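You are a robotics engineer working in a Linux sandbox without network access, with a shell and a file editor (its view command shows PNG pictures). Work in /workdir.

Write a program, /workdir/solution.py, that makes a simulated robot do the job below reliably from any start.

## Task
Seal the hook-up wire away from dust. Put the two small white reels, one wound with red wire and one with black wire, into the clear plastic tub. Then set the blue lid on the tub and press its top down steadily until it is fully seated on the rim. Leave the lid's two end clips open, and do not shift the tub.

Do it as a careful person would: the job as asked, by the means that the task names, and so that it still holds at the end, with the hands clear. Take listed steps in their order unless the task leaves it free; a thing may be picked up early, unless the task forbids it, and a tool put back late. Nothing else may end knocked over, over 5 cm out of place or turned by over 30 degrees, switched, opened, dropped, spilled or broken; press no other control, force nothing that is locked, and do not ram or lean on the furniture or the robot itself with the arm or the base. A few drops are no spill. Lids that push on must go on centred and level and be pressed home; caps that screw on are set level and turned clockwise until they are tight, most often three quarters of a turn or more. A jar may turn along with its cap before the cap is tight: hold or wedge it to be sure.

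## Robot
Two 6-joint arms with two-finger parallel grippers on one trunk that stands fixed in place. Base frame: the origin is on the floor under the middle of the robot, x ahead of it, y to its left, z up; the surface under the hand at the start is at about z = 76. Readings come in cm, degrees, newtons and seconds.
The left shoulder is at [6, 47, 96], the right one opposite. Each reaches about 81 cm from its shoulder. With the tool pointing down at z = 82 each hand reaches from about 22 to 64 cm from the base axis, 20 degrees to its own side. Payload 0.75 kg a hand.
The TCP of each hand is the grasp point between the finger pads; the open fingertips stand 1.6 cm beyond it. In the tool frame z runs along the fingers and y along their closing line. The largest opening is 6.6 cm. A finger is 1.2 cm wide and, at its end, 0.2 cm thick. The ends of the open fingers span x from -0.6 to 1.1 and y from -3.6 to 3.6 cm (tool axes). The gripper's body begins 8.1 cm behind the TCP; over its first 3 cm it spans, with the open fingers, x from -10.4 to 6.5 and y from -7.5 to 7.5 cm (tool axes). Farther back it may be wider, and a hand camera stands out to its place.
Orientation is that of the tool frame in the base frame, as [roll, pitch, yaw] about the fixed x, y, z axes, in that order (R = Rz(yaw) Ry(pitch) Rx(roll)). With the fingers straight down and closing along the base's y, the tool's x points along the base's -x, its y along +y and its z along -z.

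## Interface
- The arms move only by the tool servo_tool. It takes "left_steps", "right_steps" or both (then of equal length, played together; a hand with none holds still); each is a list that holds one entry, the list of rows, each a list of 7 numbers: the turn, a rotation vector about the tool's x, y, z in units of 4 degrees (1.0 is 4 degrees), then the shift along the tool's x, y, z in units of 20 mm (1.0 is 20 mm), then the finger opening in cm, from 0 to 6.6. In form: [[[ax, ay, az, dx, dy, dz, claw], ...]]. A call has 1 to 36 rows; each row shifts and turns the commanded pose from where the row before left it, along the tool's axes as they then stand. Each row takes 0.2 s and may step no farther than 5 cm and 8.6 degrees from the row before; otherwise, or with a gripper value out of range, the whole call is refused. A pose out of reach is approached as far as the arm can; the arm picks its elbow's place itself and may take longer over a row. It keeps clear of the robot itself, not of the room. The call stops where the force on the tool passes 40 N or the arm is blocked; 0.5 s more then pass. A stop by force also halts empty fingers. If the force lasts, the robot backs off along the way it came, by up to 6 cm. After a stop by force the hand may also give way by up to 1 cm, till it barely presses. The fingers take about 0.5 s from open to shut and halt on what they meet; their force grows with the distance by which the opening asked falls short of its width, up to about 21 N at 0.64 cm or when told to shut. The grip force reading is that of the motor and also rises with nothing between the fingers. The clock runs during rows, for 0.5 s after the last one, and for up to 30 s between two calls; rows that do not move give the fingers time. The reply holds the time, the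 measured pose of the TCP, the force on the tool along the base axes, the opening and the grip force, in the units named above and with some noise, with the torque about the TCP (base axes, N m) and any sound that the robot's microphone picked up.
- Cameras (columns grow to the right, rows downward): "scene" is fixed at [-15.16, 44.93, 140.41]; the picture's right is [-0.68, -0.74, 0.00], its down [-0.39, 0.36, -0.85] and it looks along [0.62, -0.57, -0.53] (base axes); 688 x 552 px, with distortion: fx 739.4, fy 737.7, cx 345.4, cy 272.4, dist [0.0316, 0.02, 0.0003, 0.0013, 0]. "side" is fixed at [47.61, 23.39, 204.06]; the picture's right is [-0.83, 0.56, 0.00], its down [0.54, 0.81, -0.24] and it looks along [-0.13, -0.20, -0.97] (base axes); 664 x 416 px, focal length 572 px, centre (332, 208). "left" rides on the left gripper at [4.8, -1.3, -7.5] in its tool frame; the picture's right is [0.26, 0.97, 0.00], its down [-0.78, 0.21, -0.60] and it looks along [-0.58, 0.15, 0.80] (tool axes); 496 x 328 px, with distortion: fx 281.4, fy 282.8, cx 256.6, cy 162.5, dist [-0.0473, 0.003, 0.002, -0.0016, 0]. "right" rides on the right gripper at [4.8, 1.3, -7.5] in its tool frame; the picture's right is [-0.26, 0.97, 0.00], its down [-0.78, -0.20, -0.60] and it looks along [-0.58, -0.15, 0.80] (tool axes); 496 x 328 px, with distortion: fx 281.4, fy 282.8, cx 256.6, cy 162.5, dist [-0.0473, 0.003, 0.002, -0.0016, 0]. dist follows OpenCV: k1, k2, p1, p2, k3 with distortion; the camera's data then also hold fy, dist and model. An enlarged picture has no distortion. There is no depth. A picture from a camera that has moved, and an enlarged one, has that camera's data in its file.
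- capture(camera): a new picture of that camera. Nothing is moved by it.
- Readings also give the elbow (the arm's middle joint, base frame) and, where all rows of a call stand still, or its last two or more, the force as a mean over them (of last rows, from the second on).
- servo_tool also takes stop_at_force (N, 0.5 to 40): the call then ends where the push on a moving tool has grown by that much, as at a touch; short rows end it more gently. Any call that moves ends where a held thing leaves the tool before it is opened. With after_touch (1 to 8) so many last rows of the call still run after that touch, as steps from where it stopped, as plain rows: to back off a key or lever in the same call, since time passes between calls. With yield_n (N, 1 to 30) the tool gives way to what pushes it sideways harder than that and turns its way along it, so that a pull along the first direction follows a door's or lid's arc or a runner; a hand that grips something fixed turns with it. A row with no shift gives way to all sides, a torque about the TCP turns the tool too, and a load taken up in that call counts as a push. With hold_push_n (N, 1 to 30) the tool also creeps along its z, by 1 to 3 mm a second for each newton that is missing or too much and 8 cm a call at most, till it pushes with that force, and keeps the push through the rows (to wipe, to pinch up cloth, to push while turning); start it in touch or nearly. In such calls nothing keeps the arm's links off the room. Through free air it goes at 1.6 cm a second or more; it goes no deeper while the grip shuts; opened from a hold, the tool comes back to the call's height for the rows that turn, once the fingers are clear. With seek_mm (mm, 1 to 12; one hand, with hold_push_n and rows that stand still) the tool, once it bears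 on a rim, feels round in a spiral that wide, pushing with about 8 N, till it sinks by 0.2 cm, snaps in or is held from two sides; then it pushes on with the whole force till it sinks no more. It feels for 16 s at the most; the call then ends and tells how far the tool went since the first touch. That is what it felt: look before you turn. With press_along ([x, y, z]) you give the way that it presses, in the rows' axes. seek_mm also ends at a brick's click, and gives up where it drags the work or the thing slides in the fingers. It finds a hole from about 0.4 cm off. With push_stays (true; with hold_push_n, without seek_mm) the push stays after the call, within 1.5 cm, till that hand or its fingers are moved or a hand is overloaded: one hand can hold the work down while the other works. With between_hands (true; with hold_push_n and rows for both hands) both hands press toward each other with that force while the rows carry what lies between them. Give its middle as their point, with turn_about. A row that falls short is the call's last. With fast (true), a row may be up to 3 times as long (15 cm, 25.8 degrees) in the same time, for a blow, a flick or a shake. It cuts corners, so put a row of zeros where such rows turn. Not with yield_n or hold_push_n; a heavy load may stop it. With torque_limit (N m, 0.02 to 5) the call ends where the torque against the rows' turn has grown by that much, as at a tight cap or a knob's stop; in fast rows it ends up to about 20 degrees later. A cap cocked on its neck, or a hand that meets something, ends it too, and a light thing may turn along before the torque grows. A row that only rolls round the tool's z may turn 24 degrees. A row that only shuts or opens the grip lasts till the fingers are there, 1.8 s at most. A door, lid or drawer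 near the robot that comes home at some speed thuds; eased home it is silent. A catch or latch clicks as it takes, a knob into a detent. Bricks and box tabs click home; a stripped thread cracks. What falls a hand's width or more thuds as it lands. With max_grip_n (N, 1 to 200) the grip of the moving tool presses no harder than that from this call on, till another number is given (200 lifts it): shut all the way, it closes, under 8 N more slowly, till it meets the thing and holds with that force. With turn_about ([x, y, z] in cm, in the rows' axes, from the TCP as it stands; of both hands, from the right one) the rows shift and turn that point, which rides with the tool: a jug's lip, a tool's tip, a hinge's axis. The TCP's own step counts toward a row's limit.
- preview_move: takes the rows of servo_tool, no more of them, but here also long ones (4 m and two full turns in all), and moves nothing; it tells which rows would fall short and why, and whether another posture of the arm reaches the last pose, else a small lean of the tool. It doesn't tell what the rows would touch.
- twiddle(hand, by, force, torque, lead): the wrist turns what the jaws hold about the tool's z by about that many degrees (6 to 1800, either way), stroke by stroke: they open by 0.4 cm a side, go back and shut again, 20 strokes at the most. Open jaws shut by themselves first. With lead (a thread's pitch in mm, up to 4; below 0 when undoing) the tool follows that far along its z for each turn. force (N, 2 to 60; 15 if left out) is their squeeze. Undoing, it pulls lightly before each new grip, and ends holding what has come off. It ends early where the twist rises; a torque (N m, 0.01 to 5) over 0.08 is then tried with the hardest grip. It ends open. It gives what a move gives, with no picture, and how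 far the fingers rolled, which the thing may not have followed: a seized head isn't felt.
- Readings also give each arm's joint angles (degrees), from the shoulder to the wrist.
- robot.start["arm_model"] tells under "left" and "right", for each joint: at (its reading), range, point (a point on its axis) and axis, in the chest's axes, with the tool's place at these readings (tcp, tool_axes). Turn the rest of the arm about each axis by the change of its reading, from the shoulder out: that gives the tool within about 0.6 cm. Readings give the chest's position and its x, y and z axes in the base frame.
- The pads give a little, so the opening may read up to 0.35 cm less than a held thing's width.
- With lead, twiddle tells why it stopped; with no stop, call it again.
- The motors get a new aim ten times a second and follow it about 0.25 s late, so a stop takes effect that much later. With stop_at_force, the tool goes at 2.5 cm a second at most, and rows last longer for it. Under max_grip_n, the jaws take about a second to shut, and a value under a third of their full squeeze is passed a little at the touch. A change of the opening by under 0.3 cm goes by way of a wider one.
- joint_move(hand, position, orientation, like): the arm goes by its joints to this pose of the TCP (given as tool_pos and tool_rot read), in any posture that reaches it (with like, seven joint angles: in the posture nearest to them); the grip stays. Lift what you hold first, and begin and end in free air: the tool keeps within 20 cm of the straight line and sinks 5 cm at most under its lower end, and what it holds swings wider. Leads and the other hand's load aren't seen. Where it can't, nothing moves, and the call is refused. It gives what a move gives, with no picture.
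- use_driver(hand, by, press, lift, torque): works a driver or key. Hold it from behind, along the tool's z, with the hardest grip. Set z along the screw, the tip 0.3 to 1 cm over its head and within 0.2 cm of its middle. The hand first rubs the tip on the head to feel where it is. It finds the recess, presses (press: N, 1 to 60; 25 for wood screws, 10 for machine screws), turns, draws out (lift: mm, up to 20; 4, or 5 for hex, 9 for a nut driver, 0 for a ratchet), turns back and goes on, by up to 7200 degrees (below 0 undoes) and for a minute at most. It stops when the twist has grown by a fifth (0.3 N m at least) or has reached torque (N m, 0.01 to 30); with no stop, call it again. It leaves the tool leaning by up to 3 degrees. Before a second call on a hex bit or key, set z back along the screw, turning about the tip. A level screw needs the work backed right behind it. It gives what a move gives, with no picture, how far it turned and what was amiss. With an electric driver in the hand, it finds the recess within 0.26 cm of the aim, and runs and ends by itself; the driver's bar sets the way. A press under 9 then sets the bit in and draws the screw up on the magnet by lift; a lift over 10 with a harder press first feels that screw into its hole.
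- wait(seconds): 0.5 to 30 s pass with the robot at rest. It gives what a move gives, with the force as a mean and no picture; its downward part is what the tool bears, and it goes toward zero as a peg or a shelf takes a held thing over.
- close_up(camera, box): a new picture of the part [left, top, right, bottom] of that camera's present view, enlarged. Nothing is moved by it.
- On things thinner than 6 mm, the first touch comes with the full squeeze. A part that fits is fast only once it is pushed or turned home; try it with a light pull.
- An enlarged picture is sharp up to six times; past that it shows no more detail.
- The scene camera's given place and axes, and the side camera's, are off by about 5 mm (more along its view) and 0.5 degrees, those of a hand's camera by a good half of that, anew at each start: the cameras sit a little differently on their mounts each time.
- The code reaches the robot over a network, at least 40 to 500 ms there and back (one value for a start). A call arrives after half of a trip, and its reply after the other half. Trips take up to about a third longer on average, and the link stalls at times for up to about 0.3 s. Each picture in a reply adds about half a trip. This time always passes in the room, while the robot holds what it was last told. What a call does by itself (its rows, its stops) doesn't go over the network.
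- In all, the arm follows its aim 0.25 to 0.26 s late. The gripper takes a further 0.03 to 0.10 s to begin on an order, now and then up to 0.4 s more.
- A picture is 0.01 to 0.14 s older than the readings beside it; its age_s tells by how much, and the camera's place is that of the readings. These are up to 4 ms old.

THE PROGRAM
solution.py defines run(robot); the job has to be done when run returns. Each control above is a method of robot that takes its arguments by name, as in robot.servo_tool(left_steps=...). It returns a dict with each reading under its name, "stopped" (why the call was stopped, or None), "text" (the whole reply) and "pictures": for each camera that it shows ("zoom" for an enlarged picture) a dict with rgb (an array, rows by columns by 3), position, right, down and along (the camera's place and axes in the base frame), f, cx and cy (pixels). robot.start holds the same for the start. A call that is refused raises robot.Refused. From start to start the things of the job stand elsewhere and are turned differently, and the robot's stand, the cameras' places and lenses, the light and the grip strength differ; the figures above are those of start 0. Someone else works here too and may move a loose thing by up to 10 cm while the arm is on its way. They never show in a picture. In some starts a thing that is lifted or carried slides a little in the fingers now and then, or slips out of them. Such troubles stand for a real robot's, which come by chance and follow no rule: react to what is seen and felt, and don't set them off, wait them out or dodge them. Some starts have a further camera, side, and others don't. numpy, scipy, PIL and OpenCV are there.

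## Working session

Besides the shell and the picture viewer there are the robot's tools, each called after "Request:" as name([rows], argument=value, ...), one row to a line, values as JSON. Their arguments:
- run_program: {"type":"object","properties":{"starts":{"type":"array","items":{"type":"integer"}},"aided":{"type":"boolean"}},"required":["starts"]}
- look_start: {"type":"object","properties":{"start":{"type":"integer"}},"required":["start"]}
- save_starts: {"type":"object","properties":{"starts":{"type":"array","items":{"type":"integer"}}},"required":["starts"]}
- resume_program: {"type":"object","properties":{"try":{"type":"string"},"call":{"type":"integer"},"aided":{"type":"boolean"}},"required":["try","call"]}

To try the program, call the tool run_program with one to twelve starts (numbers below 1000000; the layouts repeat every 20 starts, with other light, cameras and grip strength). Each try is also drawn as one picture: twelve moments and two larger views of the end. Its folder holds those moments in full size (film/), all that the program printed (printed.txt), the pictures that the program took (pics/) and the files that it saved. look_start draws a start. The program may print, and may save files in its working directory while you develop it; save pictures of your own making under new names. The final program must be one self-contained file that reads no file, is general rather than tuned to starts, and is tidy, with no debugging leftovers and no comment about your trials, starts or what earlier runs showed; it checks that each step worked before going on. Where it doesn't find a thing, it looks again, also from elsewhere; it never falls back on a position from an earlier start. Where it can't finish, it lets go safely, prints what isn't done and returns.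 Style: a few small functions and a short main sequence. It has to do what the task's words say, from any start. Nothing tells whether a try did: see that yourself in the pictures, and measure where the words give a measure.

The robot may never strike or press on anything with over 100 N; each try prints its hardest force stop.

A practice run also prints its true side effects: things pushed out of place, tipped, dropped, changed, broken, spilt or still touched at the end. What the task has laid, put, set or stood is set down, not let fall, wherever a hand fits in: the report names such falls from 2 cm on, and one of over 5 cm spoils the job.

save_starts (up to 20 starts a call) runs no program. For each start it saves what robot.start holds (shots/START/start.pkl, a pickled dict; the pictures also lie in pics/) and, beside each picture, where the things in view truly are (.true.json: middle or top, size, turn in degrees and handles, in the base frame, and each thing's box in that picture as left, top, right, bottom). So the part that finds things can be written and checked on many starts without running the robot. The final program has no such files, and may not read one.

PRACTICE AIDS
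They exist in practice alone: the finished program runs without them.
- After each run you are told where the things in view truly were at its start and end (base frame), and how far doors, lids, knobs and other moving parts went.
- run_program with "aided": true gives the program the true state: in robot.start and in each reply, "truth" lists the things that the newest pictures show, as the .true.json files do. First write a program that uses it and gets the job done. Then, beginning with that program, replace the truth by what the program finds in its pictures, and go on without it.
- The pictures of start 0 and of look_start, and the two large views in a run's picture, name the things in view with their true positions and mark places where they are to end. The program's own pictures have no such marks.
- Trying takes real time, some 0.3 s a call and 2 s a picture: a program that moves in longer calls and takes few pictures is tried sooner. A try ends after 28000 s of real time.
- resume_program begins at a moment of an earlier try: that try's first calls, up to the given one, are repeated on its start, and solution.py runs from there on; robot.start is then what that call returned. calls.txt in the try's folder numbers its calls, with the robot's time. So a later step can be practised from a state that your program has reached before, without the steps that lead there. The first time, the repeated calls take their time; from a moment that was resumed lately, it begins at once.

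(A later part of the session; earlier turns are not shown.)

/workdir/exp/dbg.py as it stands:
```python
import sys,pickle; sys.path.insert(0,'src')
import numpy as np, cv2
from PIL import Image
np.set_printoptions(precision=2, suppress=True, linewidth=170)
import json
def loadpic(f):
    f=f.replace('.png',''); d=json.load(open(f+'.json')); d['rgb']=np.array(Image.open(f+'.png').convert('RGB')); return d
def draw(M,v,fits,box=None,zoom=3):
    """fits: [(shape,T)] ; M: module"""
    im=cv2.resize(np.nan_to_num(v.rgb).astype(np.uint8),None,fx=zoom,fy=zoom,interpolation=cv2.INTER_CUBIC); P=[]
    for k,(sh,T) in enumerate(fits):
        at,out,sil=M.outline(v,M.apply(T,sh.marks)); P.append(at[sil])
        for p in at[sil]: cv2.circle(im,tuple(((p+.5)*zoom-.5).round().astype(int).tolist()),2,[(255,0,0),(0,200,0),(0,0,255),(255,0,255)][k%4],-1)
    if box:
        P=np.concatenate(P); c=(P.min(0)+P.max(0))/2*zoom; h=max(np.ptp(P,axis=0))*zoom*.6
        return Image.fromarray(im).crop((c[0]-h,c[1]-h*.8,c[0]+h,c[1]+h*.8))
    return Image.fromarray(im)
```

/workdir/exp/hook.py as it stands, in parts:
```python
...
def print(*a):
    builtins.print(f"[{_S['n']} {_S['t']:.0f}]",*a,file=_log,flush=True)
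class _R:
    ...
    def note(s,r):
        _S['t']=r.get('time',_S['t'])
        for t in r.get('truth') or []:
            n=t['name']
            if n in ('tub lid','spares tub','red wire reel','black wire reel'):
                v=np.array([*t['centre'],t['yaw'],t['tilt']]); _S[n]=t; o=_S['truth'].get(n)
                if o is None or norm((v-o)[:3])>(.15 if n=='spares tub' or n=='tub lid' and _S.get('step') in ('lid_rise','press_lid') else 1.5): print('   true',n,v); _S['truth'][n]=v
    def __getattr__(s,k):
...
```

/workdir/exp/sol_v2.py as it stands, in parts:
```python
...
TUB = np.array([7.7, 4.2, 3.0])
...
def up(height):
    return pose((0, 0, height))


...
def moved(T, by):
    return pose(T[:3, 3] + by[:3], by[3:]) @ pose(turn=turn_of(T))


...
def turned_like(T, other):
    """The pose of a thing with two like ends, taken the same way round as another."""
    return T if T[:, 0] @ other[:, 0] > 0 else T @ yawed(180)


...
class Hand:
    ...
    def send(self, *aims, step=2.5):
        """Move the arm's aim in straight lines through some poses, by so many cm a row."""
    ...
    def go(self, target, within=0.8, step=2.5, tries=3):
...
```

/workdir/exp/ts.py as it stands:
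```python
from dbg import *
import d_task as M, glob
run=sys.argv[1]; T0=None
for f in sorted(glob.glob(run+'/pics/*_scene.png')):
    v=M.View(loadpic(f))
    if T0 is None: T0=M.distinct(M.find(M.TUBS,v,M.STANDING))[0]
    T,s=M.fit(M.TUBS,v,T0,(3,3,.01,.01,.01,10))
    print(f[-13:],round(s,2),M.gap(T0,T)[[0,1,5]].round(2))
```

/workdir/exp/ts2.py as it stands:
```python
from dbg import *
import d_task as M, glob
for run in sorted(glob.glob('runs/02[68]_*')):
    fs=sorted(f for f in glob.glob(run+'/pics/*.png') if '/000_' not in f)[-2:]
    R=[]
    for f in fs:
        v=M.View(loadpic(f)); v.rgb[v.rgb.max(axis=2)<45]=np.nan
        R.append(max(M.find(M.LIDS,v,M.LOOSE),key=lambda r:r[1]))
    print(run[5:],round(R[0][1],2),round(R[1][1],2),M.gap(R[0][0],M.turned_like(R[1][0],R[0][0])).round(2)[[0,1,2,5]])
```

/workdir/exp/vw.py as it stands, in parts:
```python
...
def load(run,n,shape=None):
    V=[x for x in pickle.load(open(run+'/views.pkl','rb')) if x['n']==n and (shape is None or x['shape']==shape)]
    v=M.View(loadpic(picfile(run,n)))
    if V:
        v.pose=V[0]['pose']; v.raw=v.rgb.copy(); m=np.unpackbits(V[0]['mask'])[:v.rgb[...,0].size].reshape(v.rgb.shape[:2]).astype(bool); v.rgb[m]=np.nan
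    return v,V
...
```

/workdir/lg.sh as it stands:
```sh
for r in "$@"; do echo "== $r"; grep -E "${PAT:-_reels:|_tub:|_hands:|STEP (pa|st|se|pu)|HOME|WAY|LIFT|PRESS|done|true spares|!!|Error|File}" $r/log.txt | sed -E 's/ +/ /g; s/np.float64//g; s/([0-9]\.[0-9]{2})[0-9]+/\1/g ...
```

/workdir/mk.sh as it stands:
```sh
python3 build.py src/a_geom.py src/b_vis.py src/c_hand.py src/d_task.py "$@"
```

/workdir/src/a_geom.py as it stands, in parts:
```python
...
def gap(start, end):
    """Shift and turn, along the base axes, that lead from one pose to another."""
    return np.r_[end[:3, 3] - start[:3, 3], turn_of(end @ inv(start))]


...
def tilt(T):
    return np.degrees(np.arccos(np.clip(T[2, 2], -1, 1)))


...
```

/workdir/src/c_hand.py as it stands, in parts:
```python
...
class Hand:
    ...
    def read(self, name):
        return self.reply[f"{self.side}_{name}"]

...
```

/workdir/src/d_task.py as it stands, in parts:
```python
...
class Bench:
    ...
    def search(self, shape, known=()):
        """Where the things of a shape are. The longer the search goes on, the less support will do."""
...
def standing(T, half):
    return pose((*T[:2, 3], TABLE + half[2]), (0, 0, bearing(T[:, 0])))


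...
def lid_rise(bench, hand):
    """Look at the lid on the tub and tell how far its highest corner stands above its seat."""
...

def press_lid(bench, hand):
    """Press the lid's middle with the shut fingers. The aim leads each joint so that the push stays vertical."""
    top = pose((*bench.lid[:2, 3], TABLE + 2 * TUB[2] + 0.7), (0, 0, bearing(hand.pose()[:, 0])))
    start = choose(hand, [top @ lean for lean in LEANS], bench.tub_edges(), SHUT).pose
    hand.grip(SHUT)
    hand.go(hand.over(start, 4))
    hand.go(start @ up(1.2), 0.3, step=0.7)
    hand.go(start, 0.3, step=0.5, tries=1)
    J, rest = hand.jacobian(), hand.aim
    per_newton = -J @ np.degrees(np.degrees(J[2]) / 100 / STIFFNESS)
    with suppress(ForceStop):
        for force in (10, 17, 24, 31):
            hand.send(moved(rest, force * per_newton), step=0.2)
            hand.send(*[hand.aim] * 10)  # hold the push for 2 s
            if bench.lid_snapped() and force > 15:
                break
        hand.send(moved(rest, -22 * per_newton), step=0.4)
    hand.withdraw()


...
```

Request:
run_program(starts=[530,531,532,533,534,535,536,537,538,539])

```text
start 530: the program ran to its end; ended at 274 s after 165 calls; force stops 0; side effects: none; picture: runs/029_start530/film.png
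truly, at the start (base frame, cm): red wire reel middle [42.5, -21.9, 77.2], turned -91.0 degrees; spares tub middle [47.8, 2.0, 79.0], turned 99.0 degrees; black wire reel middle [41.7, 17.9, 77.2], turned -93.0 degrees; left lid clip middle [32.0, 14.5, 76.7], turned to 99.9 degrees (shut 0.0, open 100.0); right lid clip middle [32.0, -4.5, 76.7], turned to 99.9 degrees (shut 0.0, open 100.0); tub lid middle [32.0, 5.0, 76.3], turned -90.0 degrees; sponge middle [57.5, 2.5, 76.9]; transmitter bind button middle [62.4, 15.7, 80.2], slid to -0.0 (shut 0.0, open 0.2); red arming switch middle [63.6, 27.9, 81.4], turned to -22.0 degrees (shut -22.0, open 22.0); yaw stick middle [68.1, 15.9, 82.3], turned to 0.0 degrees (shut -26.0, open 26.0); fourth propeller nut middle [55.5, 42.8, 86.9], turned -90.0 degrees; transmitter power switch middle [68.3, 20.9, 81.4], turned to -22.0 degrees (shut -22.0, open 22.0); fourth motor middle [55.5, 42.8, 83.4], turned to 0.0 degrees (shut 0.0, open 360.0); throttle stick middle [68.1, 26.0, 81.9], turned to -26.0 degrees (shut -26.0, open 26.0); radio transmitter middle [71.9, 20.4, 78.3], turned -98.0 degrees; steel washer middle [60.5, -33.4, 77.5], turned -90.0 degrees
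truly, at the end (base frame, cm): red wire reel middle [48.6, 2.1, 77.4], turned -40.0 degrees; spares tub middle [48.0, 1.6, 79.0], turned 99.0 degrees; black wire reel middle [50.4, -2.7, 77.4], turned -31.0 degrees; fourth motor middle [55.5, 42.8, 83.4], turned to 0.0 degrees (shut 0.0, open 360.0); left lid clip middle [46.5, 11.0, 82.3], turned to 100.0 degrees (shut 0.0, open 100.0); right lid clip middle [49.4, -7.8, 82.3], turned to 100.0 degrees (shut 0.0, open 100.0); steel washer middle [60.5, -33.4, 77.5], turned -90.0 degrees; red arming switch middle [63.6, 27.9, 81.4], turned to -22.0 degrees (shut -22.0, open 22.0); steel parts dish middle [62.5, -34.0, 78.1], turned -90.0 degrees; steel washer middle [63.7, -31.8, 77.5], turned -90.0 degrees
truly, parts that move: left lid clip turns from 0 (shut) to 100 (open) degrees: 99.9 at the start, 98.1 to 100 on the way, 100 at the end; right lid clip turns from 0 (shut) to 100 (open) degrees: 99.9 at the start, 99.9 to 100 on the way, 100 at the end; transmitter bind button slides from 0 (shut) to 2 (open) mm: -0 at the start, -0 to -0 on the way, -0 at the end; red arming switch turns from -22 (shut) to 22 (open) degrees: -22 at the start, -22 to -22 on the way, -22 at the end; yaw stick turns from -26 (shut) to 26 (open) degrees: 0 at the start, 0 to 0 on the way, 0 at the end; transmitter power switch turns from -22 (shut) to 22 (open) degrees: -22 at the start, -22 to -22 on the way, -22 at the end; fourth motor turns from 0 (shut) to 360 (open) degrees: 0 at the start, 0 to 0 on the way, 0 at the end; throttle stick turns from -26 (shut) to 26 (open) degrees: -26 at the start, -26 to -26 on the way, -26 at the end
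stow_reels: the reel is not where it was

start 531: the program ran to its end; ended at 253 s after 152 calls; force stops 0; side effects: none; picture: runs/029_start531/film.png
truly, at the start (base frame, cm): red wire reel middle [34.3, -17.9, 77.2], turned -63.0 degrees; spares tub middle [47.3, -9.4, 79.0], turned 77.0 degrees; black wire reel middle [47.4, 10.5, 77.2], turned -114.0 degrees; right lid clip middle [32.0, -14.5, 76.7], turned to 99.9 degrees (shut 0.0, open 100.0); left lid clip middle [32.0, 4.5, 76.7], turned to 99.9 degrees (shut 0.0, open 100.0); tub lid middle [32.0, -5.0, 76.3], turned -90.0 degrees; sponge middle [57.5, -7.5, 76.9]; transmitter bind button middle [62.4, 5.7, 80.2], slid to -0.0 (shut 0.0, open 0.2); steel parts dish middle [62.5, -44.0, 78.1], turned -90.0 degrees; fourth propeller nut middle [55.5, 32.8, 86.9], turned -90.0 degrees; green power board middle [70.0, -10.0, 76.2], turned -84.0 degrees
truly, at the end (base frame, cm): red wire reel middle [47.4, -10.2, 77.4], turned -176.0 degrees; spares tub middle [47.3, -8.9, 79.0], turned 78.0 degrees; black wire reel middle [48.5, -4.2, 77.4], turned -137.0 degrees; right lid clip middle [45.3, -18.1, 82.3], turned to 100.0 degrees (shut 0.0, open 100.0); fourth propeller nut middle [55.5, 32.8, 86.9], turned -90.0 degrees; fourth motor middle [55.5, 32.8, 83.4], turned to 0.0 degrees (shut 0.0, open 360.0); tub lid middle [47.3, -8.8, 81.9], turned -102.0 degrees; steel washer middle [60.5, -43.4, 77.5], turned -90.0 degrees; steel washer middle [61.7, -46.4, 77.5], turned -90.0 degrees; steel parts dish middle [62.5, -44.0, 78.1], turned -90.0 degrees
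truly, parts that move: right lid clip turns from 0 (shut) to 100 (open) degrees: 99.9 at the start, 98 to 100 on the way, 100 at the end; left lid clip turns from 0 (shut) to 100 (open) degrees: 99.9 at the start, 99.9 to 100 on the way, 100 at the end; transmitter bind button slides from 0 (shut) to 2 (open) mm: -0 at the start, -0 to -0 on the way, -0 at the end; fourth motor turns from 0 (shut) to 360 (open) degrees: 0 at the start, 0 to 0 on the way, 0 at the end; third motor turns from 0 (shut) to 360 (open) degrees: 0 at the start, 0 to 0 on the way, 0 at the end; red arming switch turns from -22 (shut) to 22 (open) degrees: -22 at the start, -22 to -22 on the way, -22 at the end; yaw stick turns from -26 (shut) to 26 (open) degrees: 0 at the start, 0 to 0 on the way, 0 at the end; transmitter power switch turns from -22 (shut) to 22 (open) degrees: -22 at the start, -22 to -22 on the way, -22 at the end

start 532: the program ran to its end; ended at 260 s after 151 calls; force stops 0; side effects: none; picture: runs/029_start532/film.png
truly, at the start (base frame, cm): red wire reel middle [38.2, -18.6, 77.2], turned -150.0 degrees; spares tub middle [45.0, 5.0, 79.0], turned -90.0 degrees; black wire reel middle [42.1, 16.8, 77.2], turned -5.0 degrees; right lid clip middle [32.0, -4.5, 76.7], turned to 99.9 degrees (shut 0.0, open 100.0); tub lid middle [32.0, 5.0, 76.3], turned -90.0 degrees; left lid clip middle [32.0, 14.5, 76.7], turned to 99.9 degrees (shut 0.0, open 100.0); sponge middle [57.5, 2.5, 76.9]; transmitter bind button middle [62.4, 15.7, 80.2], slid to -0.0 (shut 0.0, open 0.2); fourth propeller nut middle [55.5, 42.8, 86.9], turned -90.0 degrees; green power board middle [70.0, 0.0, 76.2], turned -84.0 degrees; fourth motor middle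 [55.5, 42.8, 83.4], turned to 0.0 degrees (shut 0.0, open 360.0)
truly, at the end (base frame, cm): red wire reel middle [45.4, -0.2, 77.4], turned -132.0 degrees; spares tub middle [45.1, 4.8, 79.0], turned -89.0 degrees; black wire reel middle [45.9, 6.2, 77.4], turned 86.0 degrees; fourth propeller nut middle [55.5, 42.8, 86.9], turned -90.0 degrees; left lid clip middle [45.0, 14.2, 82.3], turned to 100.0 degrees (shut 0.0, open 100.0); fourth motor middle [55.5, 42.8, 83.4], turned to 0.0 degrees (shut 0.0, open 360.0); tub lid middle [45.1, 4.7, 81.9], turned -90.0 degrees; right lid clip middle [45.1, -4.8, 82.3], turned to 100.0 degrees (shut 0.0, open 100.0); red arming switch middle [63.6, 27.9, 81.4], turned to -22.0 degrees (shut -22.0, open 22.0); steel parts dish middle [62.5, -34.0, 78.1], turned -90.0 degrees
truly, parts that move: right lid clip turns from 0 (shut) to 100 (open) degrees: 99.9 at the start, 99.9 to 100 on the way, 100 at the end; left lid clip turns from 0 (shut) to 100 (open) degrees: 99.9 at the start, 98 to 100 on the way, 100 at the end; transmitter bind button slides from 0 (shut) to 2 (open) mm: -0 at the start, -0 to -0 on the way, -0 at the end; fourth motor turns from 0 (shut) to 360 (open) degrees: 0 at the start, 0 to 0 on the way, 0 at the end; red arming switch turns from -22 (shut) to 22 (open) degrees: -22 at the start, -22 to -22 on the way, -22 at the end; yaw stick turns from -26 (shut) to 26 (open) degrees: 0 at the start, 0 to 0 on the way, 0 at the end; transmitter power switch turns from -22 (shut) to 22 (open) degrees: -22 at the start, -22 to -22 on the way, -22 at the end; throttle stick turns from -26 (shut) to 26 (open) degrees: -26 at the start, -26 to -26 on the way, -26 at the end

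start 533: the program ran to its end; ended at 234 s after 120 calls; force stops 0; side effects: none; picture: runs/029_start533/film.png
truly, at the start (base frame, cm): red wire reel middle [35.8, -14.5, 77.2], turned 49.0 degrees; spares tub middle [48.2, 7.2, 79.0], turned -95.0 degrees; black wire reel middle [43.0, 22.3, 77.2], turned -80.0 degrees; right lid clip middle [37.0, 0.5, 76.7], turned to 99.9 degrees (shut 0.0, open 100.0); tub lid middle [37.0, 10.0, 76.3], turned -90.0 degrees; left lid clip middle [37.0, 19.5, 76.7], turned to 99.9 degrees (shut 0.0, open 100.0); sponge middle [62.5, 7.5, 76.9]; steel washer middle [65.5, -28.4, 77.5], turned -90.0 degrees
truly, at the end (base frame, cm): red wire reel middle [49.6, 1.1, 77.4], turned 96.0 degrees; spares tub middle [48.9, 6.6, 79.0], turned -94.0 degrees; black wire reel middle [49.9, 7.4, 77.4], turned 19.0 degrees; left lid clip middle [49.6, 16.0, 82.3], turned to 100.0 degrees (shut 0.0, open 100.0); fourth motor middle [60.5, 47.8, 83.4], turned to 0.0 degrees (shut 0.0, open 360.0); tub lid middle [48.9, 6.6, 82.0], turned -94.0 degrees; right lid clip middle [48.1, -2.9, 82.3], turned to 100.0 degrees (shut 0.0, open 100.0)
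truly, parts that move: right lid clip turns from 0 (shut) to 100 (open) degrees: 99.9 at the start, 99.9 to 100 on the way, 100 at the end; left lid clip turns from 0 (shut) to 100 (open) degrees: 99.9 at the start, 98 to 100 on the way, 100 at the end; fourth motor turns from 0 (shut) to 360 (open) degrees: 0 at the start, 0 to 0 on the way, 0 at the end; transmitter bind button slides from 0 (shut) to 2 (open) mm: -0 at the start, -0 to -0 on the way, -0 at the end; yaw stick turns from -26 (shut) to 26 (open) degrees: 0 at the start, 0 to 0 on the way, 0 at the end; throttle stick turns from -26 (shut) to 26 (open) degrees: -26 at the start, -26 to -26 on the way, -26 at the end; red arming switch turns from -22 (shut) to 22 (open) degrees: -22 at the start, -22 to -22 on the way, -22 at the end

start 534: the program ran to its end; ended at 267 s after 155 calls; force stops 0; side effects: none; picture: runs/029_start534/film.png
truly, at the start (base frame, cm): red wire reel middle [41.0, -15.6, 77.2], turned -107.0 degrees; spares tub middle [52.0, -6.2, 79.0], turned 96.0 degrees; black wire reel middle [51.4, 16.8, 77.2], turned 146.0 degrees; left lid clip middle [37.0, 9.5, 76.7], turned to 99.9 degrees (shut 0.0, open 100.0); tub lid middle [37.0, 0.0, 76.3], turned -90.0 degrees; right lid clip middle [37.0, -9.5, 76.7], turned to 99.9 degrees (shut 0.0, open 100.0); transmitter bind button middle [67.4, 10.7, 80.2], slid to -0.0 (shut 0.0, open 0.2); sponge middle [62.5, -2.5, 76.9]; fourth propeller nut middle [60.5, 37.8, 86.9], turned -90.0 degrees; red arming switch middle [68.6, 22.9, 81.4], turned to -22.0 degrees (shut -22.0, open 22.0); fourth motor middle [60.5, 37.8, 83.4], turned to 0.0 degrees (shut 0.0, open 360.0); yaw stick middle [73.1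, 10.9, 82.3], turned to 0.0 degrees (shut -26.0, open 26.0); transmitter power switch middle [73.3, 15.9, 81.4], turned to -22.0 degrees (shut -22.0, open 22.0); throttle stick middle [73.1, 21.0, 81.9], turned to -26.0 degrees (shut -26.0, open 26.0); radio transmitter middle [76.9, 15.4, 78.3], turned -98.0 degrees
truly, at the end (base frame, cm): red wire reel middle [53.8, -7.4, 77.4], turned -130.0 degrees; spares tub middle [51.9, -5.9, 79.0], turned 97.0 degrees; black wire reel middle [53.1, -0.1, 77.4], turned 128.0 degrees; fourth propeller nut middle [60.5, 37.8, 86.9], turned -90.0 degrees; fourth motor middle [60.5, 37.8, 83.4], turned to 0.0 degrees (shut 0.0, open 360.0); right lid clip middle [53.1, -15.3, 82.3], turned to 100.0 degrees (shut 0.0, open 100.0); tub lid middle [51.9, -5.9, 81.9], turned -83.0 degrees; left lid clip middle [50.7, 3.5, 82.3], turned to 100.0 degrees (shut 0.0, open 100.0)
truly, parts that move: left lid clip turns from 0 (shut) to 100 (open) degrees: 99.9 at the start, 99.9 to 100 on the way, 100 at the end; right lid clip turns from 0 (shut) to 100 (open) degrees: 99.9 at the start, 98 to 100 on the way, 100 at the end; transmitter bind button slides from 0 (shut) to 2 (open) mm: -0 at the start, -0 to -0 on the way, -0 at the end; red arming switch turns from -22 (shut) to 22 (open) degrees: -22 at the start, -22 to -22 on the way, -22 at the end; fourth motor turns from 0 (shut) to 360 (open) degrees: 0 at the start, 0 to 0 on the way, 0 at the end; yaw stick turns from -26 (shut) to 26 (open) degrees: 0 at the start, 0 to 0 on the way, 0 at the end; transmitter power switch turns from -22 (shut) to 22 (open) degrees: -22 at the start, -22 to -22 on the way, -22 at the end; throttle stick turns from -26 (shut) to 26 (open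) degrees: -26 at the start, -26 to -26 on the way, -26 at the end

start 535: the program ran to its end; ended at 355 s after 167 calls; force stops 0; side effects: none; picture: runs/029_start535/film.png
truly, at the start (base frame, cm): red wire reel middle [42.5, -20.6, 77.2], turned 117.0 degrees; spares tub middle [45.3, 10.2, 79.0], turned -105.0 degrees; black wire reel middle [32.4, 16.1, 77.2], turned -60.0 degrees; right lid clip middle [32.0, -9.5, 76.7], turned to 99.9 degrees (shut 0.0, open 100.0); tub lid middle [32.0, 0.0, 76.3], turned -90.0 degrees; left lid clip middle [32.0, 9.5, 76.7], turned to 99.9 degrees (shut 0.0, open 100.0); sponge middle [57.5, -2.5, 76.9]; fourth propeller nut middle [55.5, 37.8, 86.9], turned -90.0 degrees; fourth motor middle [55.5, 37.8, 83.4], turned to 0.0 degrees (shut 0.0, open 360.0); transmitter bind button middle [62.4, 10.7, 80.2], slid to -0.0 (shut 0.0, open 0.2); red arming switch middle [63.6, 22.9, 81.4], turned to -22.0 degrees (shut -22.0, open 22.0)
truly, at the end (base frame, cm): red wire reel middle [45.6, 12.6, 77.4], turned 67.0 degrees; spares tub middle [45.3, 10.1, 79.0], turned -105.0 degrees; black wire reel middle [44.7, 7.2, 77.4], turned -14.0 degrees; fourth propeller nut middle [55.5, 37.8, 86.9], turned -90.0 degrees; left lid clip middle [47.8, 19.3, 82.3], turned to 100.0 degrees (shut 0.0, open 100.0); fourth motor middle [55.5, 37.8, 83.4], turned to 0.0 degrees (shut 0.0, open 360.0); tub lid middle [45.3, 10.1, 82.0], turned -105.0 degrees; right lid clip middle [42.8, 1.0, 82.3], turned to 100.0 degrees (shut 0.0, open 100.0); red arming switch middle [63.6, 22.9, 81.4], turned to -22.0 degrees (shut -22.0, open 22.0); steel parts dish middle [62.5, -39.0, 78.1], turned -90.0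 degrees
truly, parts that move: right lid clip turns from 0 (shut) to 100 (open) degrees: 99.9 at the start, 99.9 to 100 on the way, 100 at the end; left lid clip turns from 0 (shut) to 100 (open) degrees: 99.9 at the start, 98 to 100 on the way, 100 at the end; fourth motor turns from 0 (shut) to 360 (open) degrees: 0 at the start, 0 to 0 on the way, 0 at the end; transmitter bind button slides from 0 (shut) to 2 (open) mm: -0 at the start, -0 to -0 on the way, -0 at the end; red arming switch turns from -22 (shut) to 22 (open) degrees: -22 at the start, -22 to -22 on the way, -22 at the end; yaw stick turns from -26 (shut) to 26 (open) degrees: 0 at the start, 0 to 0 on the way, 0 at the end; transmitter power switch turns from -22 (shut) to 22 (open) degrees: -22 at the start, -22 to -22 on the way, -22 at the end; throttle stick turns from -26 (shut) to 26 (open) degrees: -26 at the start, -26 to -26 on the way, -26 at the end
close_tub: stopped in row 12 (left hand): the held thing left the tool; the commanded pose is now the measured one

start 536: the program ran to its end; ended at 328 s after 170 calls; force stops 0; side effects: none; picture: runs/029_start536/film.png
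truly, at the start (base frame, cm): red wire reel middle [46.3, -19.0, 77.2], turned -109.0 degrees; spares tub middle [44.2, 8.5, 79.0], turned 76.0 degrees; black wire reel middle [32.2, 18.4, 77.2], turned 152.0 degrees; right lid clip middle [32.0, -4.5, 76.7], turned to 99.9 degrees (shut 0.0, open 100.0); left lid clip middle [32.0, 14.5, 76.7], turned to 99.9 degrees (shut 0.0, open 100.0); tub lid middle [32.0, 5.0, 76.3], turned -90.0 degrees; fourth propeller nut middle [55.5, 42.8, 86.9], turned -90.0 degrees; fourth motor middle [55.5, 42.8, 83.4], turned to 0.0 degrees (shut 0.0, open 360.0); transmitter bind button middle [62.4, 15.7, 80.2], slid to -0.0 (shut 0.0, open 0.2); red arming switch middle [63.6, 27.9, 81.4], turned to -22.0 degrees (shut -22.0, open 22.0); sponge middle [57.5, 2.5, 76.9]; throttle stick middle [68.1, 26.0, 81.9], turned to -26.0 degrees (shut -26.0, open 26.0); yaw stick middle [68.1, 15.9, 82.3], turned to 0.0 degrees (shut -26.0, open 26.0); transmitter power switch middle [68.3, 21.0, 81.4], turned to -22.0 degrees (shut -22.0, open 22.0); radio transmitter middle [71.9, 20.5, 78.3], turned -98.0 degrees; jumper pins middle [63.6, 44.9, 76.1], turned -40.0 degrees
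truly, at the end (base frame, cm): red wire reel middle [43.9, 5.2, 77.4], turned -133.0 degrees; spares tub middle [44.3, 8.4, 79.0], turned 76.0 degrees; black wire reel middle [43.3, 11.1, 77.4], turned -131.0 degrees; fourth propeller nut middle [55.5, 42.8, 86.9], turned -90.0 degrees; left lid clip middle [46.5, 17.6, 82.3], turned to 100.0 degrees (shut 0.0, open 100.0); fourth motor middle [55.5, 42.8, 83.4], turned to 0.0 degrees (shut 0.0, open 360.0); tub lid middle [44.3, 8.4, 82.0], turned -104.0 degrees; right lid clip middle [42.0, -0.8, 82.3], turned to 100.0 degrees (shut 0.0, open 100.0); red arming switch middle [63.6, 27.9, 81.4], turned to -22.0 degrees (shut -22.0, open 22.0)
truly, parts that move: right lid clip turns from 0 (shut) to 100 (open) degrees: 99.9 at the start, 99.9 to 100 on the way, 100 at the end; left lid clip turns from 0 (shut) to 100 (open) degrees: 99.9 at the start, 98 to 100 on the way, 100 at the end; fourth motor turns from 0 (shut) to 360 (open) degrees: 0 at the start, 0 to 0 on the way, 0 at the end; transmitter bind button slides from 0 (shut) to 2 (open) mm: -0 at the start, -0 to -0 on the way, -0 at the end; red arming switch turns from -22 (shut) to 22 (open) degrees: -22 at the start, -22 to -22 on the way, -22 at the end; throttle stick turns from -26 (shut) to 26 (open) degrees: -26 at the start, -26 to -26 on the way, -26 at the end; yaw stick turns from -26 (shut) to 26 (open) degrees: 0 at the start, 0 to 0 on the way, 0 at the end; transmitter power switch turns from -22 (shut) to 22 (open) degrees: -22 at the start, -22 to -22 on the way, -22 at the end
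close_tub: stopped in row 13 (left hand): the held thing left the tool; the commanded pose is now the measured one

start 537: the program ran to its end; ended at 251 s after 149 calls; force stops 0; side effects: none; picture: runs/029_start537/film.png
truly, at the start (base frame, cm): red wire reel middle [42.2, -18.4, 77.2], turned -99.0 degrees; spares tub middle [45.0, 5.0, 79.0], turned -90.0 degrees; black wire reel middle [34.4, 17.9, 77.2], turned -171.0 degrees; right lid clip middle [32.0, -4.5, 76.7], turned to 99.9 degrees (shut 0.0, open 100.0); left lid clip middle [32.0, 14.5, 76.7], turned to 99.9 degrees (shut 0.0, open 100.0); tub lid middle [32.0, 5.0, 76.3], turned -90.0 degrees; sponge middle [57.5, 2.5, 76.9]
truly, at the end (base frame, cm): red wire reel middle [46.9, 0.0, 77.4], turned -71.0 degrees; spares tub middle [45.1, 4.8, 79.0], turned -90.0 degrees; black wire reel middle [45.8, 6.4, 77.4], turned -80.0 degrees; fourth propeller nut middle [55.5, 42.8, 86.9], turned -90.0 degrees; left lid clip middle [45.1, 14.3, 82.3], turned to 100.0 degrees (shut 0.0, open 100.0); fourth motor middle [55.5, 42.8, 83.4], turned to 0.0 degrees (shut 0.0, open 360.0); tub lid middle [45.1, 4.8, 82.0], turned -90.0 degrees; right lid clip middle [45.1, -4.7, 82.3], turned to 100.0 degrees (shut 0.0, open 100.0); red arming switch middle [63.6, 27.9, 81.4], turned to -22.0 degrees (shut -22.0, open 22.0); steel parts dish middle [62.5, -34.0, 78.1], turned -90.0 degrees
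truly, parts that move: right lid clip turns from 0 (shut) to 100 (open) degrees: 99.9 at the start, 99.9 to 100 on the way, 100 at the end; left lid clip turns from 0 (shut) to 100 (open) degrees: 99.9 at the start, 98 to 100 on the way, 100 at the end; fourth motor turns from 0 (shut) to 360 (open) degrees: 0 at the start, 0 to 0 on the way, 0 at the end; red arming switch turns from -22 (shut) to 22 (open) degrees: -22 at the start, -22 to -22 on the way, -22 at the end; transmitter bind button slides from 0 (shut) to 2 (open) mm: -0 at the start, -0 to -0 on the way, -0 at the end; yaw stick turns from -26 (shut) to 26 (open) degrees: 0 at the start, 0 to 0 on the way, 0 at the end; throttle stick turns from -26 (shut) to 26 (open) degrees: -26 at the start, -26 to -26 on the way, -26 at the end; transmitter power switch turns from -22 (shut) to 22 (open) degrees: -22 at the start, -22 to -22 on the way, -22 at the end

start 538: the program ran to its end; ended at 209 s after 119 calls; force stops 0; side effects: none; picture: runs/029_start538/film.png
truly, at the start (base frame, cm): red wire reel middle [36.9, -14.0, 77.2], turned 94.0 degrees; spares tub middle [47.2, 4.9, 79.0], turned -78.0 degrees; black wire reel middle [34.9, 17.7, 77.2], turned -48.0 degrees; right lid clip middle [32.0, -4.5, 76.7], turned to 99.9 degrees (shut 0.0, open 100.0); left lid clip middle [32.0, 14.5, 76.7], turned to 99.9 degrees (shut 0.0, open 100.0); tub lid middle [32.0, 5.0, 76.3], turned -90.0 degrees; sponge middle [57.5, 2.5, 76.9]; transmitter bind button middle [62.4, 15.7, 80.2], slid to -0.0 (shut 0.0, open 0.2); fourth propeller nut middle [55.5, 42.8, 86.9], turned -90.0 degrees; red arming switch middle [63.6, 27.9, 81.4], turned to -22.0 degrees (shut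 -22.0, open 22.0); fourth motor middle [55.5, 42.8, 83.4], turned to 0.0 degrees (shut 0.0, open 360.0); yaw stick middle [68.1, 15.9, 82.3], turned to 0.0 degrees (shut -26.0, open 26.0); transmitter power switch middle [68.3, 20.9, 81.4], turned to -22.0 degrees (shut -22.0, open 22.0); steel parts dish middle [62.5, -34.0, 78.1], turned -90.0 degrees; throttle stick middle [68.1, 26.0, 81.9], turned to -26.0 degrees (shut -26.0, open 26.0); radio transmitter middle [71.9, 20.4, 78.3], turned -98.0 degrees
truly, at the end (base frame, cm): red wire reel middle [48.3, 5.0, 77.4], turned 169.0 degrees; spares tub middle [47.3, 4.8, 79.0], turned -78.0 degrees; black wire reel middle [50.4, 0.2, 77.4], turned 86.0 degrees; fourth propeller nut middle [55.5, 42.8, 86.9], turned -90.0 degrees; left lid clip middle [45.2, 14.1, 82.3], turned to 100.0 degrees (shut 0.0, open 100.0); fourth motor middle [55.5, 42.8, 83.4], turned to 0.0 degrees (shut 0.0, open 360.0); tub lid middle [47.3, 4.8, 82.0], turned -78.0 degrees; red arming switch middle [63.6, 27.9, 81.4], turned to -22.0 degrees (shut -22.0, open 22.0); steel parts dish middle [62.5, -34.0, 78.1], turned -90.0 degrees; right lid clip middle [49.3, -4.5, 82.3], turned to 100.0 degrees (shut 0.0, open 100.0)
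truly, parts that move: right lid clip turns from 0 (shut) to 100 (open) degrees: 99.9 at the start, 99.9 to 100 on the way, 100 at the end; left lid clip turns from 0 (shut) to 100 (open) degrees: 99.9 at the start, 98 to 100 on the way, 100 at the end; transmitter bind button slides from 0 (shut) to 2 (open) mm: -0 at the start, -0 to -0 on the way, -0 at the end; red arming switch turns from -22 (shut) to 22 (open) degrees: -22 at the start, -22 to -22 on the way, -22 at the end; fourth motor turns from 0 (shut) to 360 (open) degrees: 0 at the start, 0 to 0 on the way, 0 at the end; yaw stick turns from -26 (shut) to 26 (open) degrees: 0 at the start, 0 to 0 on the way, 0 at the end; transmitter power switch turns from -22 (shut) to 22 (open) degrees: -22 at the start, -22 to -22 on the way, -22 at the end; throttle stick turns from -26 (shut) to 26 (open) degrees: -26 at the start, -26 to -26 on the way, -26 at the end

start 539: the program ran to its end; ended at 286 s after 153 calls; force stops 0; side effects: none; picture: runs/029_start539/film.png
truly, at the start (base frame, cm): red wire reel middle [37.6, -17.2, 77.2], turned 85.0 degrees; spares tub middle [46.4, -5.2, 79.0], turned 89.0 degrees; black wire reel middle [46.1, 7.1, 77.2], turned -168.0 degrees; right lid clip middle [32.0, -14.5, 76.7], turned to 99.9 degrees (shut 0.0, open 100.0); left lid clip middle [32.0, 4.5, 76.7], turned to 99.9 degrees (shut 0.0, open 100.0); tub lid middle [32.0, -5.0, 76.3], turned -90.0 degrees; sponge middle [57.5, -7.5, 76.9]; steel parts dish middle [62.5, -44.0, 78.1], turned -90.0 degrees; fourth propeller nut middle [55.5, 32.8, 86.9], turned -90.0 degrees; transmitter bind button middle [62.4, 5.7, 80.2], slid to -0.0 (shut 0.0, open 0.2)
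truly, at the end (base frame, cm): red wire reel middle [47.4, -6.1, 77.4], turned 108.0 degrees; spares tub middle [46.5, -4.9, 79.0], turned 90.0 degrees; black wire reel middle [46.7, 0.5, 77.4], turned -128.0 degrees; fourth propeller nut middle [55.5, 32.8, 86.9], turned -90.0 degrees; fourth motor middle [55.5, 32.8, 83.4], turned to 0.0 degrees (shut 0.0, open 360.0); right lid clip middle [46.4, -14.4, 82.3], turned to 100.0 degrees (shut 0.0, open 100.0); tub lid middle [46.5, -4.9, 82.0], turned -90.0 degrees; radio module middle [61.9, 49.5, 84.4], turned -40.0 degrees; left lid clip middle [46.5, 4.6, 82.3], turned to 100.0 degrees (shut 0.0, open 100.0); steel washer middle [61.7, -46.4, 77.5], turned -90.0 degrees; steel parts dish middle [62.5, -44.0, 78.1], turned -90.0 degrees
truly, parts that move: right lid clip turns from 0 (shut) to 100 (open) degrees: 99.9 at the start, 98 to 100 on the way, 100 at the end; left lid clip turns from 0 (shut) to 100 (open) degrees: 99.9 at the start, 99.9 to 100 on the way, 100 at the end; transmitter bind button slides from 0 (shut) to 2 (open) mm: -0 at the start, -0 to -0 on the way, -0 at the end; fourth motor turns from 0 (shut) to 360 (open) degrees: 0 at the start, 0 to 0 on the way, 0 at the end; red arming switch turns from -22 (shut) to 22 (open) degrees: -22 at the start, -22 to -22 on the way, -22 at the end; yaw stick turns from -26 (shut) to 26 (open) degrees: 0 at the start, 0 to 0 on the way, 0 at the end; throttle stick turns from -26 (shut) to 26 (open) degrees: -26 at the start, -26 to -26 on the way, -26 at the end; third motor turns from 0 (shut) to 360 (open) degrees: 0 at the start, 0 to 0 on the way, 0 at the end
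```

```bash
cd /workdir; sed -i "s/(.15 if n=='spares tub'/(.05 if n=='spares tub'/" exp/hook.py; sh mk.sh exp/hook.py; python3 exp/ts.py runs/029_start533 | tail -2; sed -i "s#runs/02\[68\]_\*#runs/029_*53[013]#" exp/ts2.py; python3 exp/ts2.py
```

```text
094_scene.png 1.0 [-0.02 -0.    0.05]
095_scene.png 1.0 [-0.02  0.   -0.01]
029_start530 1.0 1.0 [-0.03  0.19 -0.03 -0.06]
029_start531 1.0 0.99 [-0.11 -0.15 -0.   -0.01]
029_start533 1.0 1.0 [ 0.4  -0.49  0.08 -0.26]
```

Request:
run_program(starts=[533,328], aided=true)

```text
start 533: the program ran to its end; ended at 252 s after 125 calls; force stops 0; side effects: none; picture: runs/030_start533/film.png
truly, at the start (base frame, cm): red wire reel middle [35.8, -14.5, 77.2], turned 49.0 degrees; spares tub middle [48.2, 7.2, 79.0], turned -95.0 degrees; black wire reel middle [43.0, 22.3, 77.2], turned -80.0 degrees; right lid clip middle [37.0, 0.5, 76.7], turned to 99.9 degrees (shut 0.0, open 100.0); tub lid middle [37.0, 10.0, 76.3], turned -90.0 degrees; left lid clip middle [37.0, 19.5, 76.7], turned to 99.9 degrees (shut 0.0, open 100.0); sponge middle [62.5, 7.5, 76.9]; steel washer middle [65.5, -28.4, 77.5], turned -90.0 degrees
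truly, at the end (base frame, cm): red wire reel middle [49.4, 1.3, 77.4], turned 96.0 degrees; spares tub middle [48.9, 6.6, 79.0], turned -95.0 degrees; black wire reel middle [50.6, 7.1, 77.4], turned 15.0 degrees; left lid clip middle [49.8, 16.0, 82.3], turned to 100.0 degrees (shut 0.0, open 100.0); fourth motor middle [60.5, 47.8, 83.4], turned to 0.0 degrees (shut 0.0, open 360.0); tub lid middle [48.9, 6.6, 82.0], turned -96.0 degrees; right lid clip middle [48.0, -2.9, 82.3], turned to 100.0 degrees (shut 0.0, open 100.0)
truly, parts that move: right lid clip turns from 0 (shut) to 100 (open) degrees: 99.9 at the start, 99.9 to 100 on the way, 100 at the end; left lid clip turns from 0 (shut) to 100 (open) degrees: 99.9 at the start, 98 to 100 on the way, 100 at the end; fourth motor turns from 0 (shut) to 360 (open) degrees: 0 at the start, 0 to 0 on the way, 0 at the end; transmitter bind button slides from 0 (shut) to 2 (open) mm: -0 at the start, -0 to -0 on the way, -0 at the end; yaw stick turns from -26 (shut) to 26 (open) degrees: 0 at the start, 0 to 0 on the way, 0 at the end; throttle stick turns from -26 (shut) to 26 (open) degrees: -26 at the start, -26 to -26 on the way, -26 at the end; red arming switch turns from -22 (shut) to 22 (open) degrees: -22 at the start, -22 to -22 on the way, -22 at the end

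start 328: the program ran to its end; ended at 238 s after 126 calls; force stops 0; side effects: none; picture: runs/030_start328/film.png
truly, at the start (base frame, cm): red wire reel middle [68.3, 44.4, 77.2], turned -48.0 degrees; spares tub middle [61.3, 59.5, 79.0], turned 134.0 degrees; black wire reel middle [45.3, 76.2, 77.2], turned 83.0 degrees; left lid clip middle [40.7, 61.2, 76.7], turned to 99.9 degrees (shut 0.0, open 100.0); tub lid middle [47.4, 54.4, 76.3], turned -45.0 degrees; right lid clip middle [54.1, 47.7, 76.7], turned to 99.9 degrees (shut 0.0, open 100.0)
truly, at the end (base frame, cm): red wire reel middle [64.3, 55.3, 77.4], turned -28.0 degrees; spares tub middle [61.5, 59.4, 79.0], turned 134.0 degrees; black wire reel middle [60.8, 60.6, 77.4], turned 87.0 degrees; left lid clip middle [54.9, 66.3, 82.3], turned to 100.0 degrees (shut 0.0, open 100.0); tub lid middle [61.5, 59.4, 82.0], turned -46.0 degrees
truly, parts that move: left lid clip turns from 0 (shut) to 100 (open) degrees: 99.9 at the start, 98.1 to 100 on the way, 100 at the end; right lid clip turns from 0 (shut) to 100 (open) degrees: 99.9 at the start, 99.9 to 100 on the way, 100 at the end; transmitter bind button slides from 0 (shut) to 2 (open) mm: -0 at the start, -0 to -0 on the way, -0 at the end; yaw stick turns from -26 (shut) to 26 (open) degrees: 0 at the start, 0 to 0 on the way, 0 at the end; transmitter power switch turns from -22 (shut) to 22 (open) degrees: -22 at the start, -22 to -22 on the way, -22 at the end; red arming switch turns from -22 (shut) to 22 (open) degrees: -22 at the start, -22 to -22 on the way, -22 at the end; throttle stick turns from -26 (shut) to 26 (open) degrees: -26 at the start, -26 to -26 on the way, -26 at the end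; fourth motor turns from 0 (shut) to 360 (open) degrees: 0 at the start, 0 to 0 on the way, 0 at the end
```

```bash
cd /workdir && for r in runs/030_*; do echo == $r; sed -n '/STEP set_lid/,$p' $r/log.txt | grep -E 'WAY|true spares|STEP|HELD|align|PRESS|grip|!!' | sed -E 's/ +/ /g; s/np.float64//g' | cut -c1-130; done
```

```text
== runs/030_start328
[79 138] STEP set_lid left
[81 155] align left [-1.62 -0.66 0.05 -2.32 2.19 -0.73] change [ 0.23 0.02 0.12 -0.3 0.88 0.24]
[91 170] grip left 0.0 4.32 [ 38.51 61.34 76.23 -5.46 -13.5 -44.68]
[93 173] HELD lid 0.97 [ 0.05 0. -0.04 0.15 1.59 0.8 ]
[98 181] HELD lid 0.98 [-0.01 0. -0.02 -0. -0.03 -0.04]
[98 181] align left [-1.75 -0.61 0.11 -2.31 2.2 -0.71] change [-0.12 0.05 0.06 0.01 0.01 0.02]
[100 184] HELD lid 0.98 [ 0. 0. -0.01 -0.02 0. -0.01]
[100 184] align left [-1.75 -0.64 0.15 -2.31 2.21 -0.63] change [-0. -0.03 0.05 0.01 0.01 0.08]
[101 186] WAY 1 [-0.04 -0.01 0.01] [-0.1 0.1 -0.1] T[-0.6 -0.3 1.8] yaw -2 tilt 8 [82.2, 85.4]
[102 188] WAY 1 [-0.08 -0.11 -0.11] [-0.2 0.1 -0. ] T[-0.6 -0.4 1. ] yaw -2 tilt 6 [81.6, 84.3]
[103 190] WAY 1 [ 0.04 0.02 -0.18] [ 0. -0.3 -0.4] T[-0.3 -0. 0.8] yaw 0 tilt 6 [81.5, 84.1]
[104 194] true spares tub [ 61.5 59.5 79. 134. 0. ]
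[105 196] WAY 2 [ 0.15 -0.08 0.12] [ 0.3 0. -0.1] T[-0.1 -0.1 0.5] yaw 1 tilt 4 [81.6, 83.4]
[106 199] true spares tub [ 61.5 59.4 79. 135. 0. ]
[107 200] WAY 2 [-0.08 -0.01 -0.12] [-0.2 0. 0.1] T[0. 0. 0.1] yaw -1 tilt 1 [81.6, 82.6]
[108 202] grip left 6.6 6.59 [ 53.03 66.28 82.26 -4.36 -9.81 -46.23]
[109 204] STEP lid_rise left
[111 205] STEP press_lid left
[112 207] grip left 0.0 0.0 [ 53.02 66.56 87.25 -5.45 -14.45 -45.53]
[117 216] true spares tub [ 61.4 59.4 79. 135. 0. ]
[117 216] !! ['heard: snap'] [-11.9, 0.0, 11.0]
[118 218] PRESS [-5.0, 0.4, 13.4]
[120 223] true spares tub [ 61.4 59.3 79. 135. 0. ]
[120 223] PRESS [9.5, 3.1, 24.9]
[121 228] true spares tub [ 61.5 59.4 79. 134. 0. ]
[122 230] STEP lid_rise left
[123 231] grip left 6.6 6.59 [ 60.65 60.44 86.85 16.33 -5.64 -47.98]
== runs/030_start533
[76 139] STEP set_lid left
[78 153] align left [-0.94 1.06 0.28 -1.45 5.88 5.08] change [ 0.14 -0.17 -0.04 0.42 0.33 0.71]
[89 171] grip left 0.0 4.3 [ 36.09 19.62 76.41 -12.47 -12.28 -90.67]
[92 176] HELD lid 1.00 [-0.09 0. 0.04 -0.55 1.83 -0.86]
[95 182] HELD lid 1.00 [ 0.04 0. -0.11 0.29 -0.17 0.03]
[95 182] align left [-0.98 1.23 0.33 -1.44 5.86 5.07] change [-0.04 0.17 0.05 0.01 -0.02 -0. ]
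[97 184] HELD lid 1.00 [ 0. 0. -0.01 0.06 -0.01 -0.03]
[97 184] align left [-1.01 1.25 0.35 -1.43 5.85 5.11] change [-0.03 0.02 0.03 0.01 -0.01 0.04]
[98 187] WAY 1 [ 0.04 -0.03 -0.05] [ 0. 0.1 -0.1] T[-0.6 -0.3 1.3] yaw -1 tilt 8 [81.7, 85.0]
[100 190] WAY 2 [ 0.12 0.03 -0.07] [ 0.1 -0.2 0.2] T[-0.4 -0.1 0.9] yaw -1 tilt 5 [81.8, 83.9]
[101 192] WAY 1 [-0.04 -0.03 -0.08] [-0. 0.2 -0.4] T[-0.3 -0. 0.7] yaw 1 tilt 5 [81.6, 83.8]
[102 196] WAY 1 [ 0.1 -0.01 0.06] [-0.1 -0.1 -0.5] T[-0. 0.2 0.5] yaw 0 tilt 4 [81.6, 83.5]
[104 202] true spares tub [ 48.3 7. 79. -95. 0. ]
[104 202] WAY 2 [0.02 0.09 0.15] [ 0.5 -0. 0.3] T[0.1 0.1 0.3] yaw 1 tilt 5 [81.5, 83.1]
[105 204] true spares tub [ 48.4 6.9 79. -95. 0. ]
[105 204] grip left 6.6 6.59 [ 48.09 16.67 82.16 -8.33 -8.37 -93.61]
[106 206] STEP lid_rise left
[108 208] STEP press_lid left
[109 210] grip left 0.0 0.0 [ 48.11 17.06 87.03 -12.49 -11.69 -94.14]
[113 218] true spares tub [ 48.5 6.8 79. -95. 0. ]
[114 222] true spares tub [ 48.6 6.7 79. -95. 0. ]
[115 224] PRESS [5.5, -4.8, 20.4]
[116 227] true spares tub [ 48.5 6.8 79. -95. 0. ]
[117 230] PRESS [-1.8, 3.6, 22.4]
[118 232] !! ['heard: snap'] [10.2, -8.4, 33.2]
[119 235] true spares tub [ 48.4 6.8 79. -95. 0. ]
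[119 235] PRESS [7.6, -6.4, 32.8]
[120 241] true spares tub [ 48.9 6.6 79. -95. 0. ]
[121 243] STEP lid_rise left
[122 244] grip left 6.6 6.59 [ 48.76 6.59 86.99 3.26 -22.99 -94.62]
```

```bash
cd /workdir && cat > exp/pr.py <<'E'
from dbg import *
import d_task as M, re
for run in sys.argv[1:]:
    L=pickle.load(open(run+'/moves.pkl','rb')); log=open(run+'/log.txt').read()
    a=int(re.findall(r'\[(\d+) \d+\] PRESS',log)[0])-2; b=int(re.findall(r'\[(\d+) \d+\] PRESS',log)[-1])+1
    X=[x for x in L if a<=x[0]<=b]; J0=X[0][2]; R0=X[0][4]
    print(run,'tilt',round(M.tilt(X[0][5])),'deg/10N',-10*np.degrees(np.degrees(J0[2])/100/M.STIFFNESS))
    if len(sys.argv)==2: print(J0[:3])
    for n,side,J,aim,rd,ps,F,op,tg in X:
        print(n,M.gap(R0,rd)[:3],'q',np.linalg.solve(J0,M.gap(R0,rd)).round(1),'lag',np.linalg.solve(J,M.gap(rd,aim)).round(1),np.round(F))
E
python3 exp/pr.py runs/030_start533
```

```text
runs/030_start533 tilt 16 deg/10N [0.   1.28 0.88 0.92 1.07 0.07]
[[-0.72 -0.16 -0.38 -0.21 -0.23 -0.01]
 [-0.74  0.16  0.39 -0.19  0.27  0.  ]
 [-0.   -1.03 -0.61 -0.03 -0.12 -0.  ]]
113 [0. 0. 0.] q [-0.  0. -0.  0.  0. -0.] lag [ 0.   1.6 -0.7  0.  -0.2  0.2] [-12.  12.   9.]
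114 [ 0.09 -0.07 -0.03] q [-0.2  0.3 -0.5  0.8  0.2  0. ] lag [0.2 2.6 0.7 0.2 0.7 0.2] [ 7. -7. 19.]
115 [ 0.07 -0.06 -0.04] q [-0.2  0.2 -0.4  0.7  0.2  0.2] lag [0.2 2.6 0.6 0.2 0.7 0.1] [ 6. -5. 20.]
116 [-0.02 -0.01 -0.08] q [-0.4  0.3 -0.7  1.5  0.7 -0.4] lag [0.4 3.4 1.5 0.  0.9 0.6] [-5.  6. 21.]
117 [-0.12  0.08 -0.1 ] q [-0.4  0.3 -0.6  1.7  1.  -0.4] lag [ 0.4  3.5  1.4 -0.1  0.6  0.6] [-2.  4. 22.]
118 [-0.24  0.14 -0.35] q [-0.5  0.5 -0.6  2.1  1.3 -0.5] lag [0.5 4.3 2.  0.1 1.1 0.7] [10. -8. 33.]
119 [-0.26  0.16 -0.36] q [-0.5  0.4 -0.5  2.1  1.2 -0.5] lag [0.5 4.3 1.9 0.1 1.1 0.7] [ 8. -6. 33.]
120 [ 1.86 -1.01  1.53] q [-0.1  0.2 -2.4 -1.9 -2.1 -0. ] lag [ 0.1 -1.3 -0.4 -0.1 -0.5  0. ] [ 6. -7. -3.]
```

```bash
cd /workdir && python3 - <<'E'
import re
p='src/d_task.py'
s=open(p).read()
old=re.search(r'def press_lid.*?hand.withdraw\(\)\n',s,re.S).group(0)
open('exp/pressx.py','w').write(old.replace('def press_lid','def press_old')+'''
_close=close_tub
def close_tub(bench):
    _close(bench); hand=bench.lid_hand
    for k,f in enumerate([press_old,press_lid]*4):
        bench.lid_snapped=lambda: k<4
        bench.tub=standing(turned_like(bench.lid,bench.tub),TUB)
        a=np.array(_S['spares tub']['centre']); f(bench,hand); b=np.array(_S['spares tub']['centre'])
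        print('XP','new' if k%2 else 'old',17 if k<4 else 31,(b-a)[:2].round(1)); lid_rise(bench,hand)
''')
s=s.replace("    hand.go(start @ up(1.2), 0.3, step=0.7)\n","    hand.go(up(1.2) @ start, 0.3, step=0.7)\n")
s=s.replace("        hand.send(moved(rest, -22 * per_newton), step=0.4)\n","    hand.go(up(2) @ start, step=0.3)  # straight up, so that the fingers do not drag the tub\n")
open(p,'w').write(s)
E
sh mk.sh exp/hook.py exp/pressx.py
```

```text
(no output)
```

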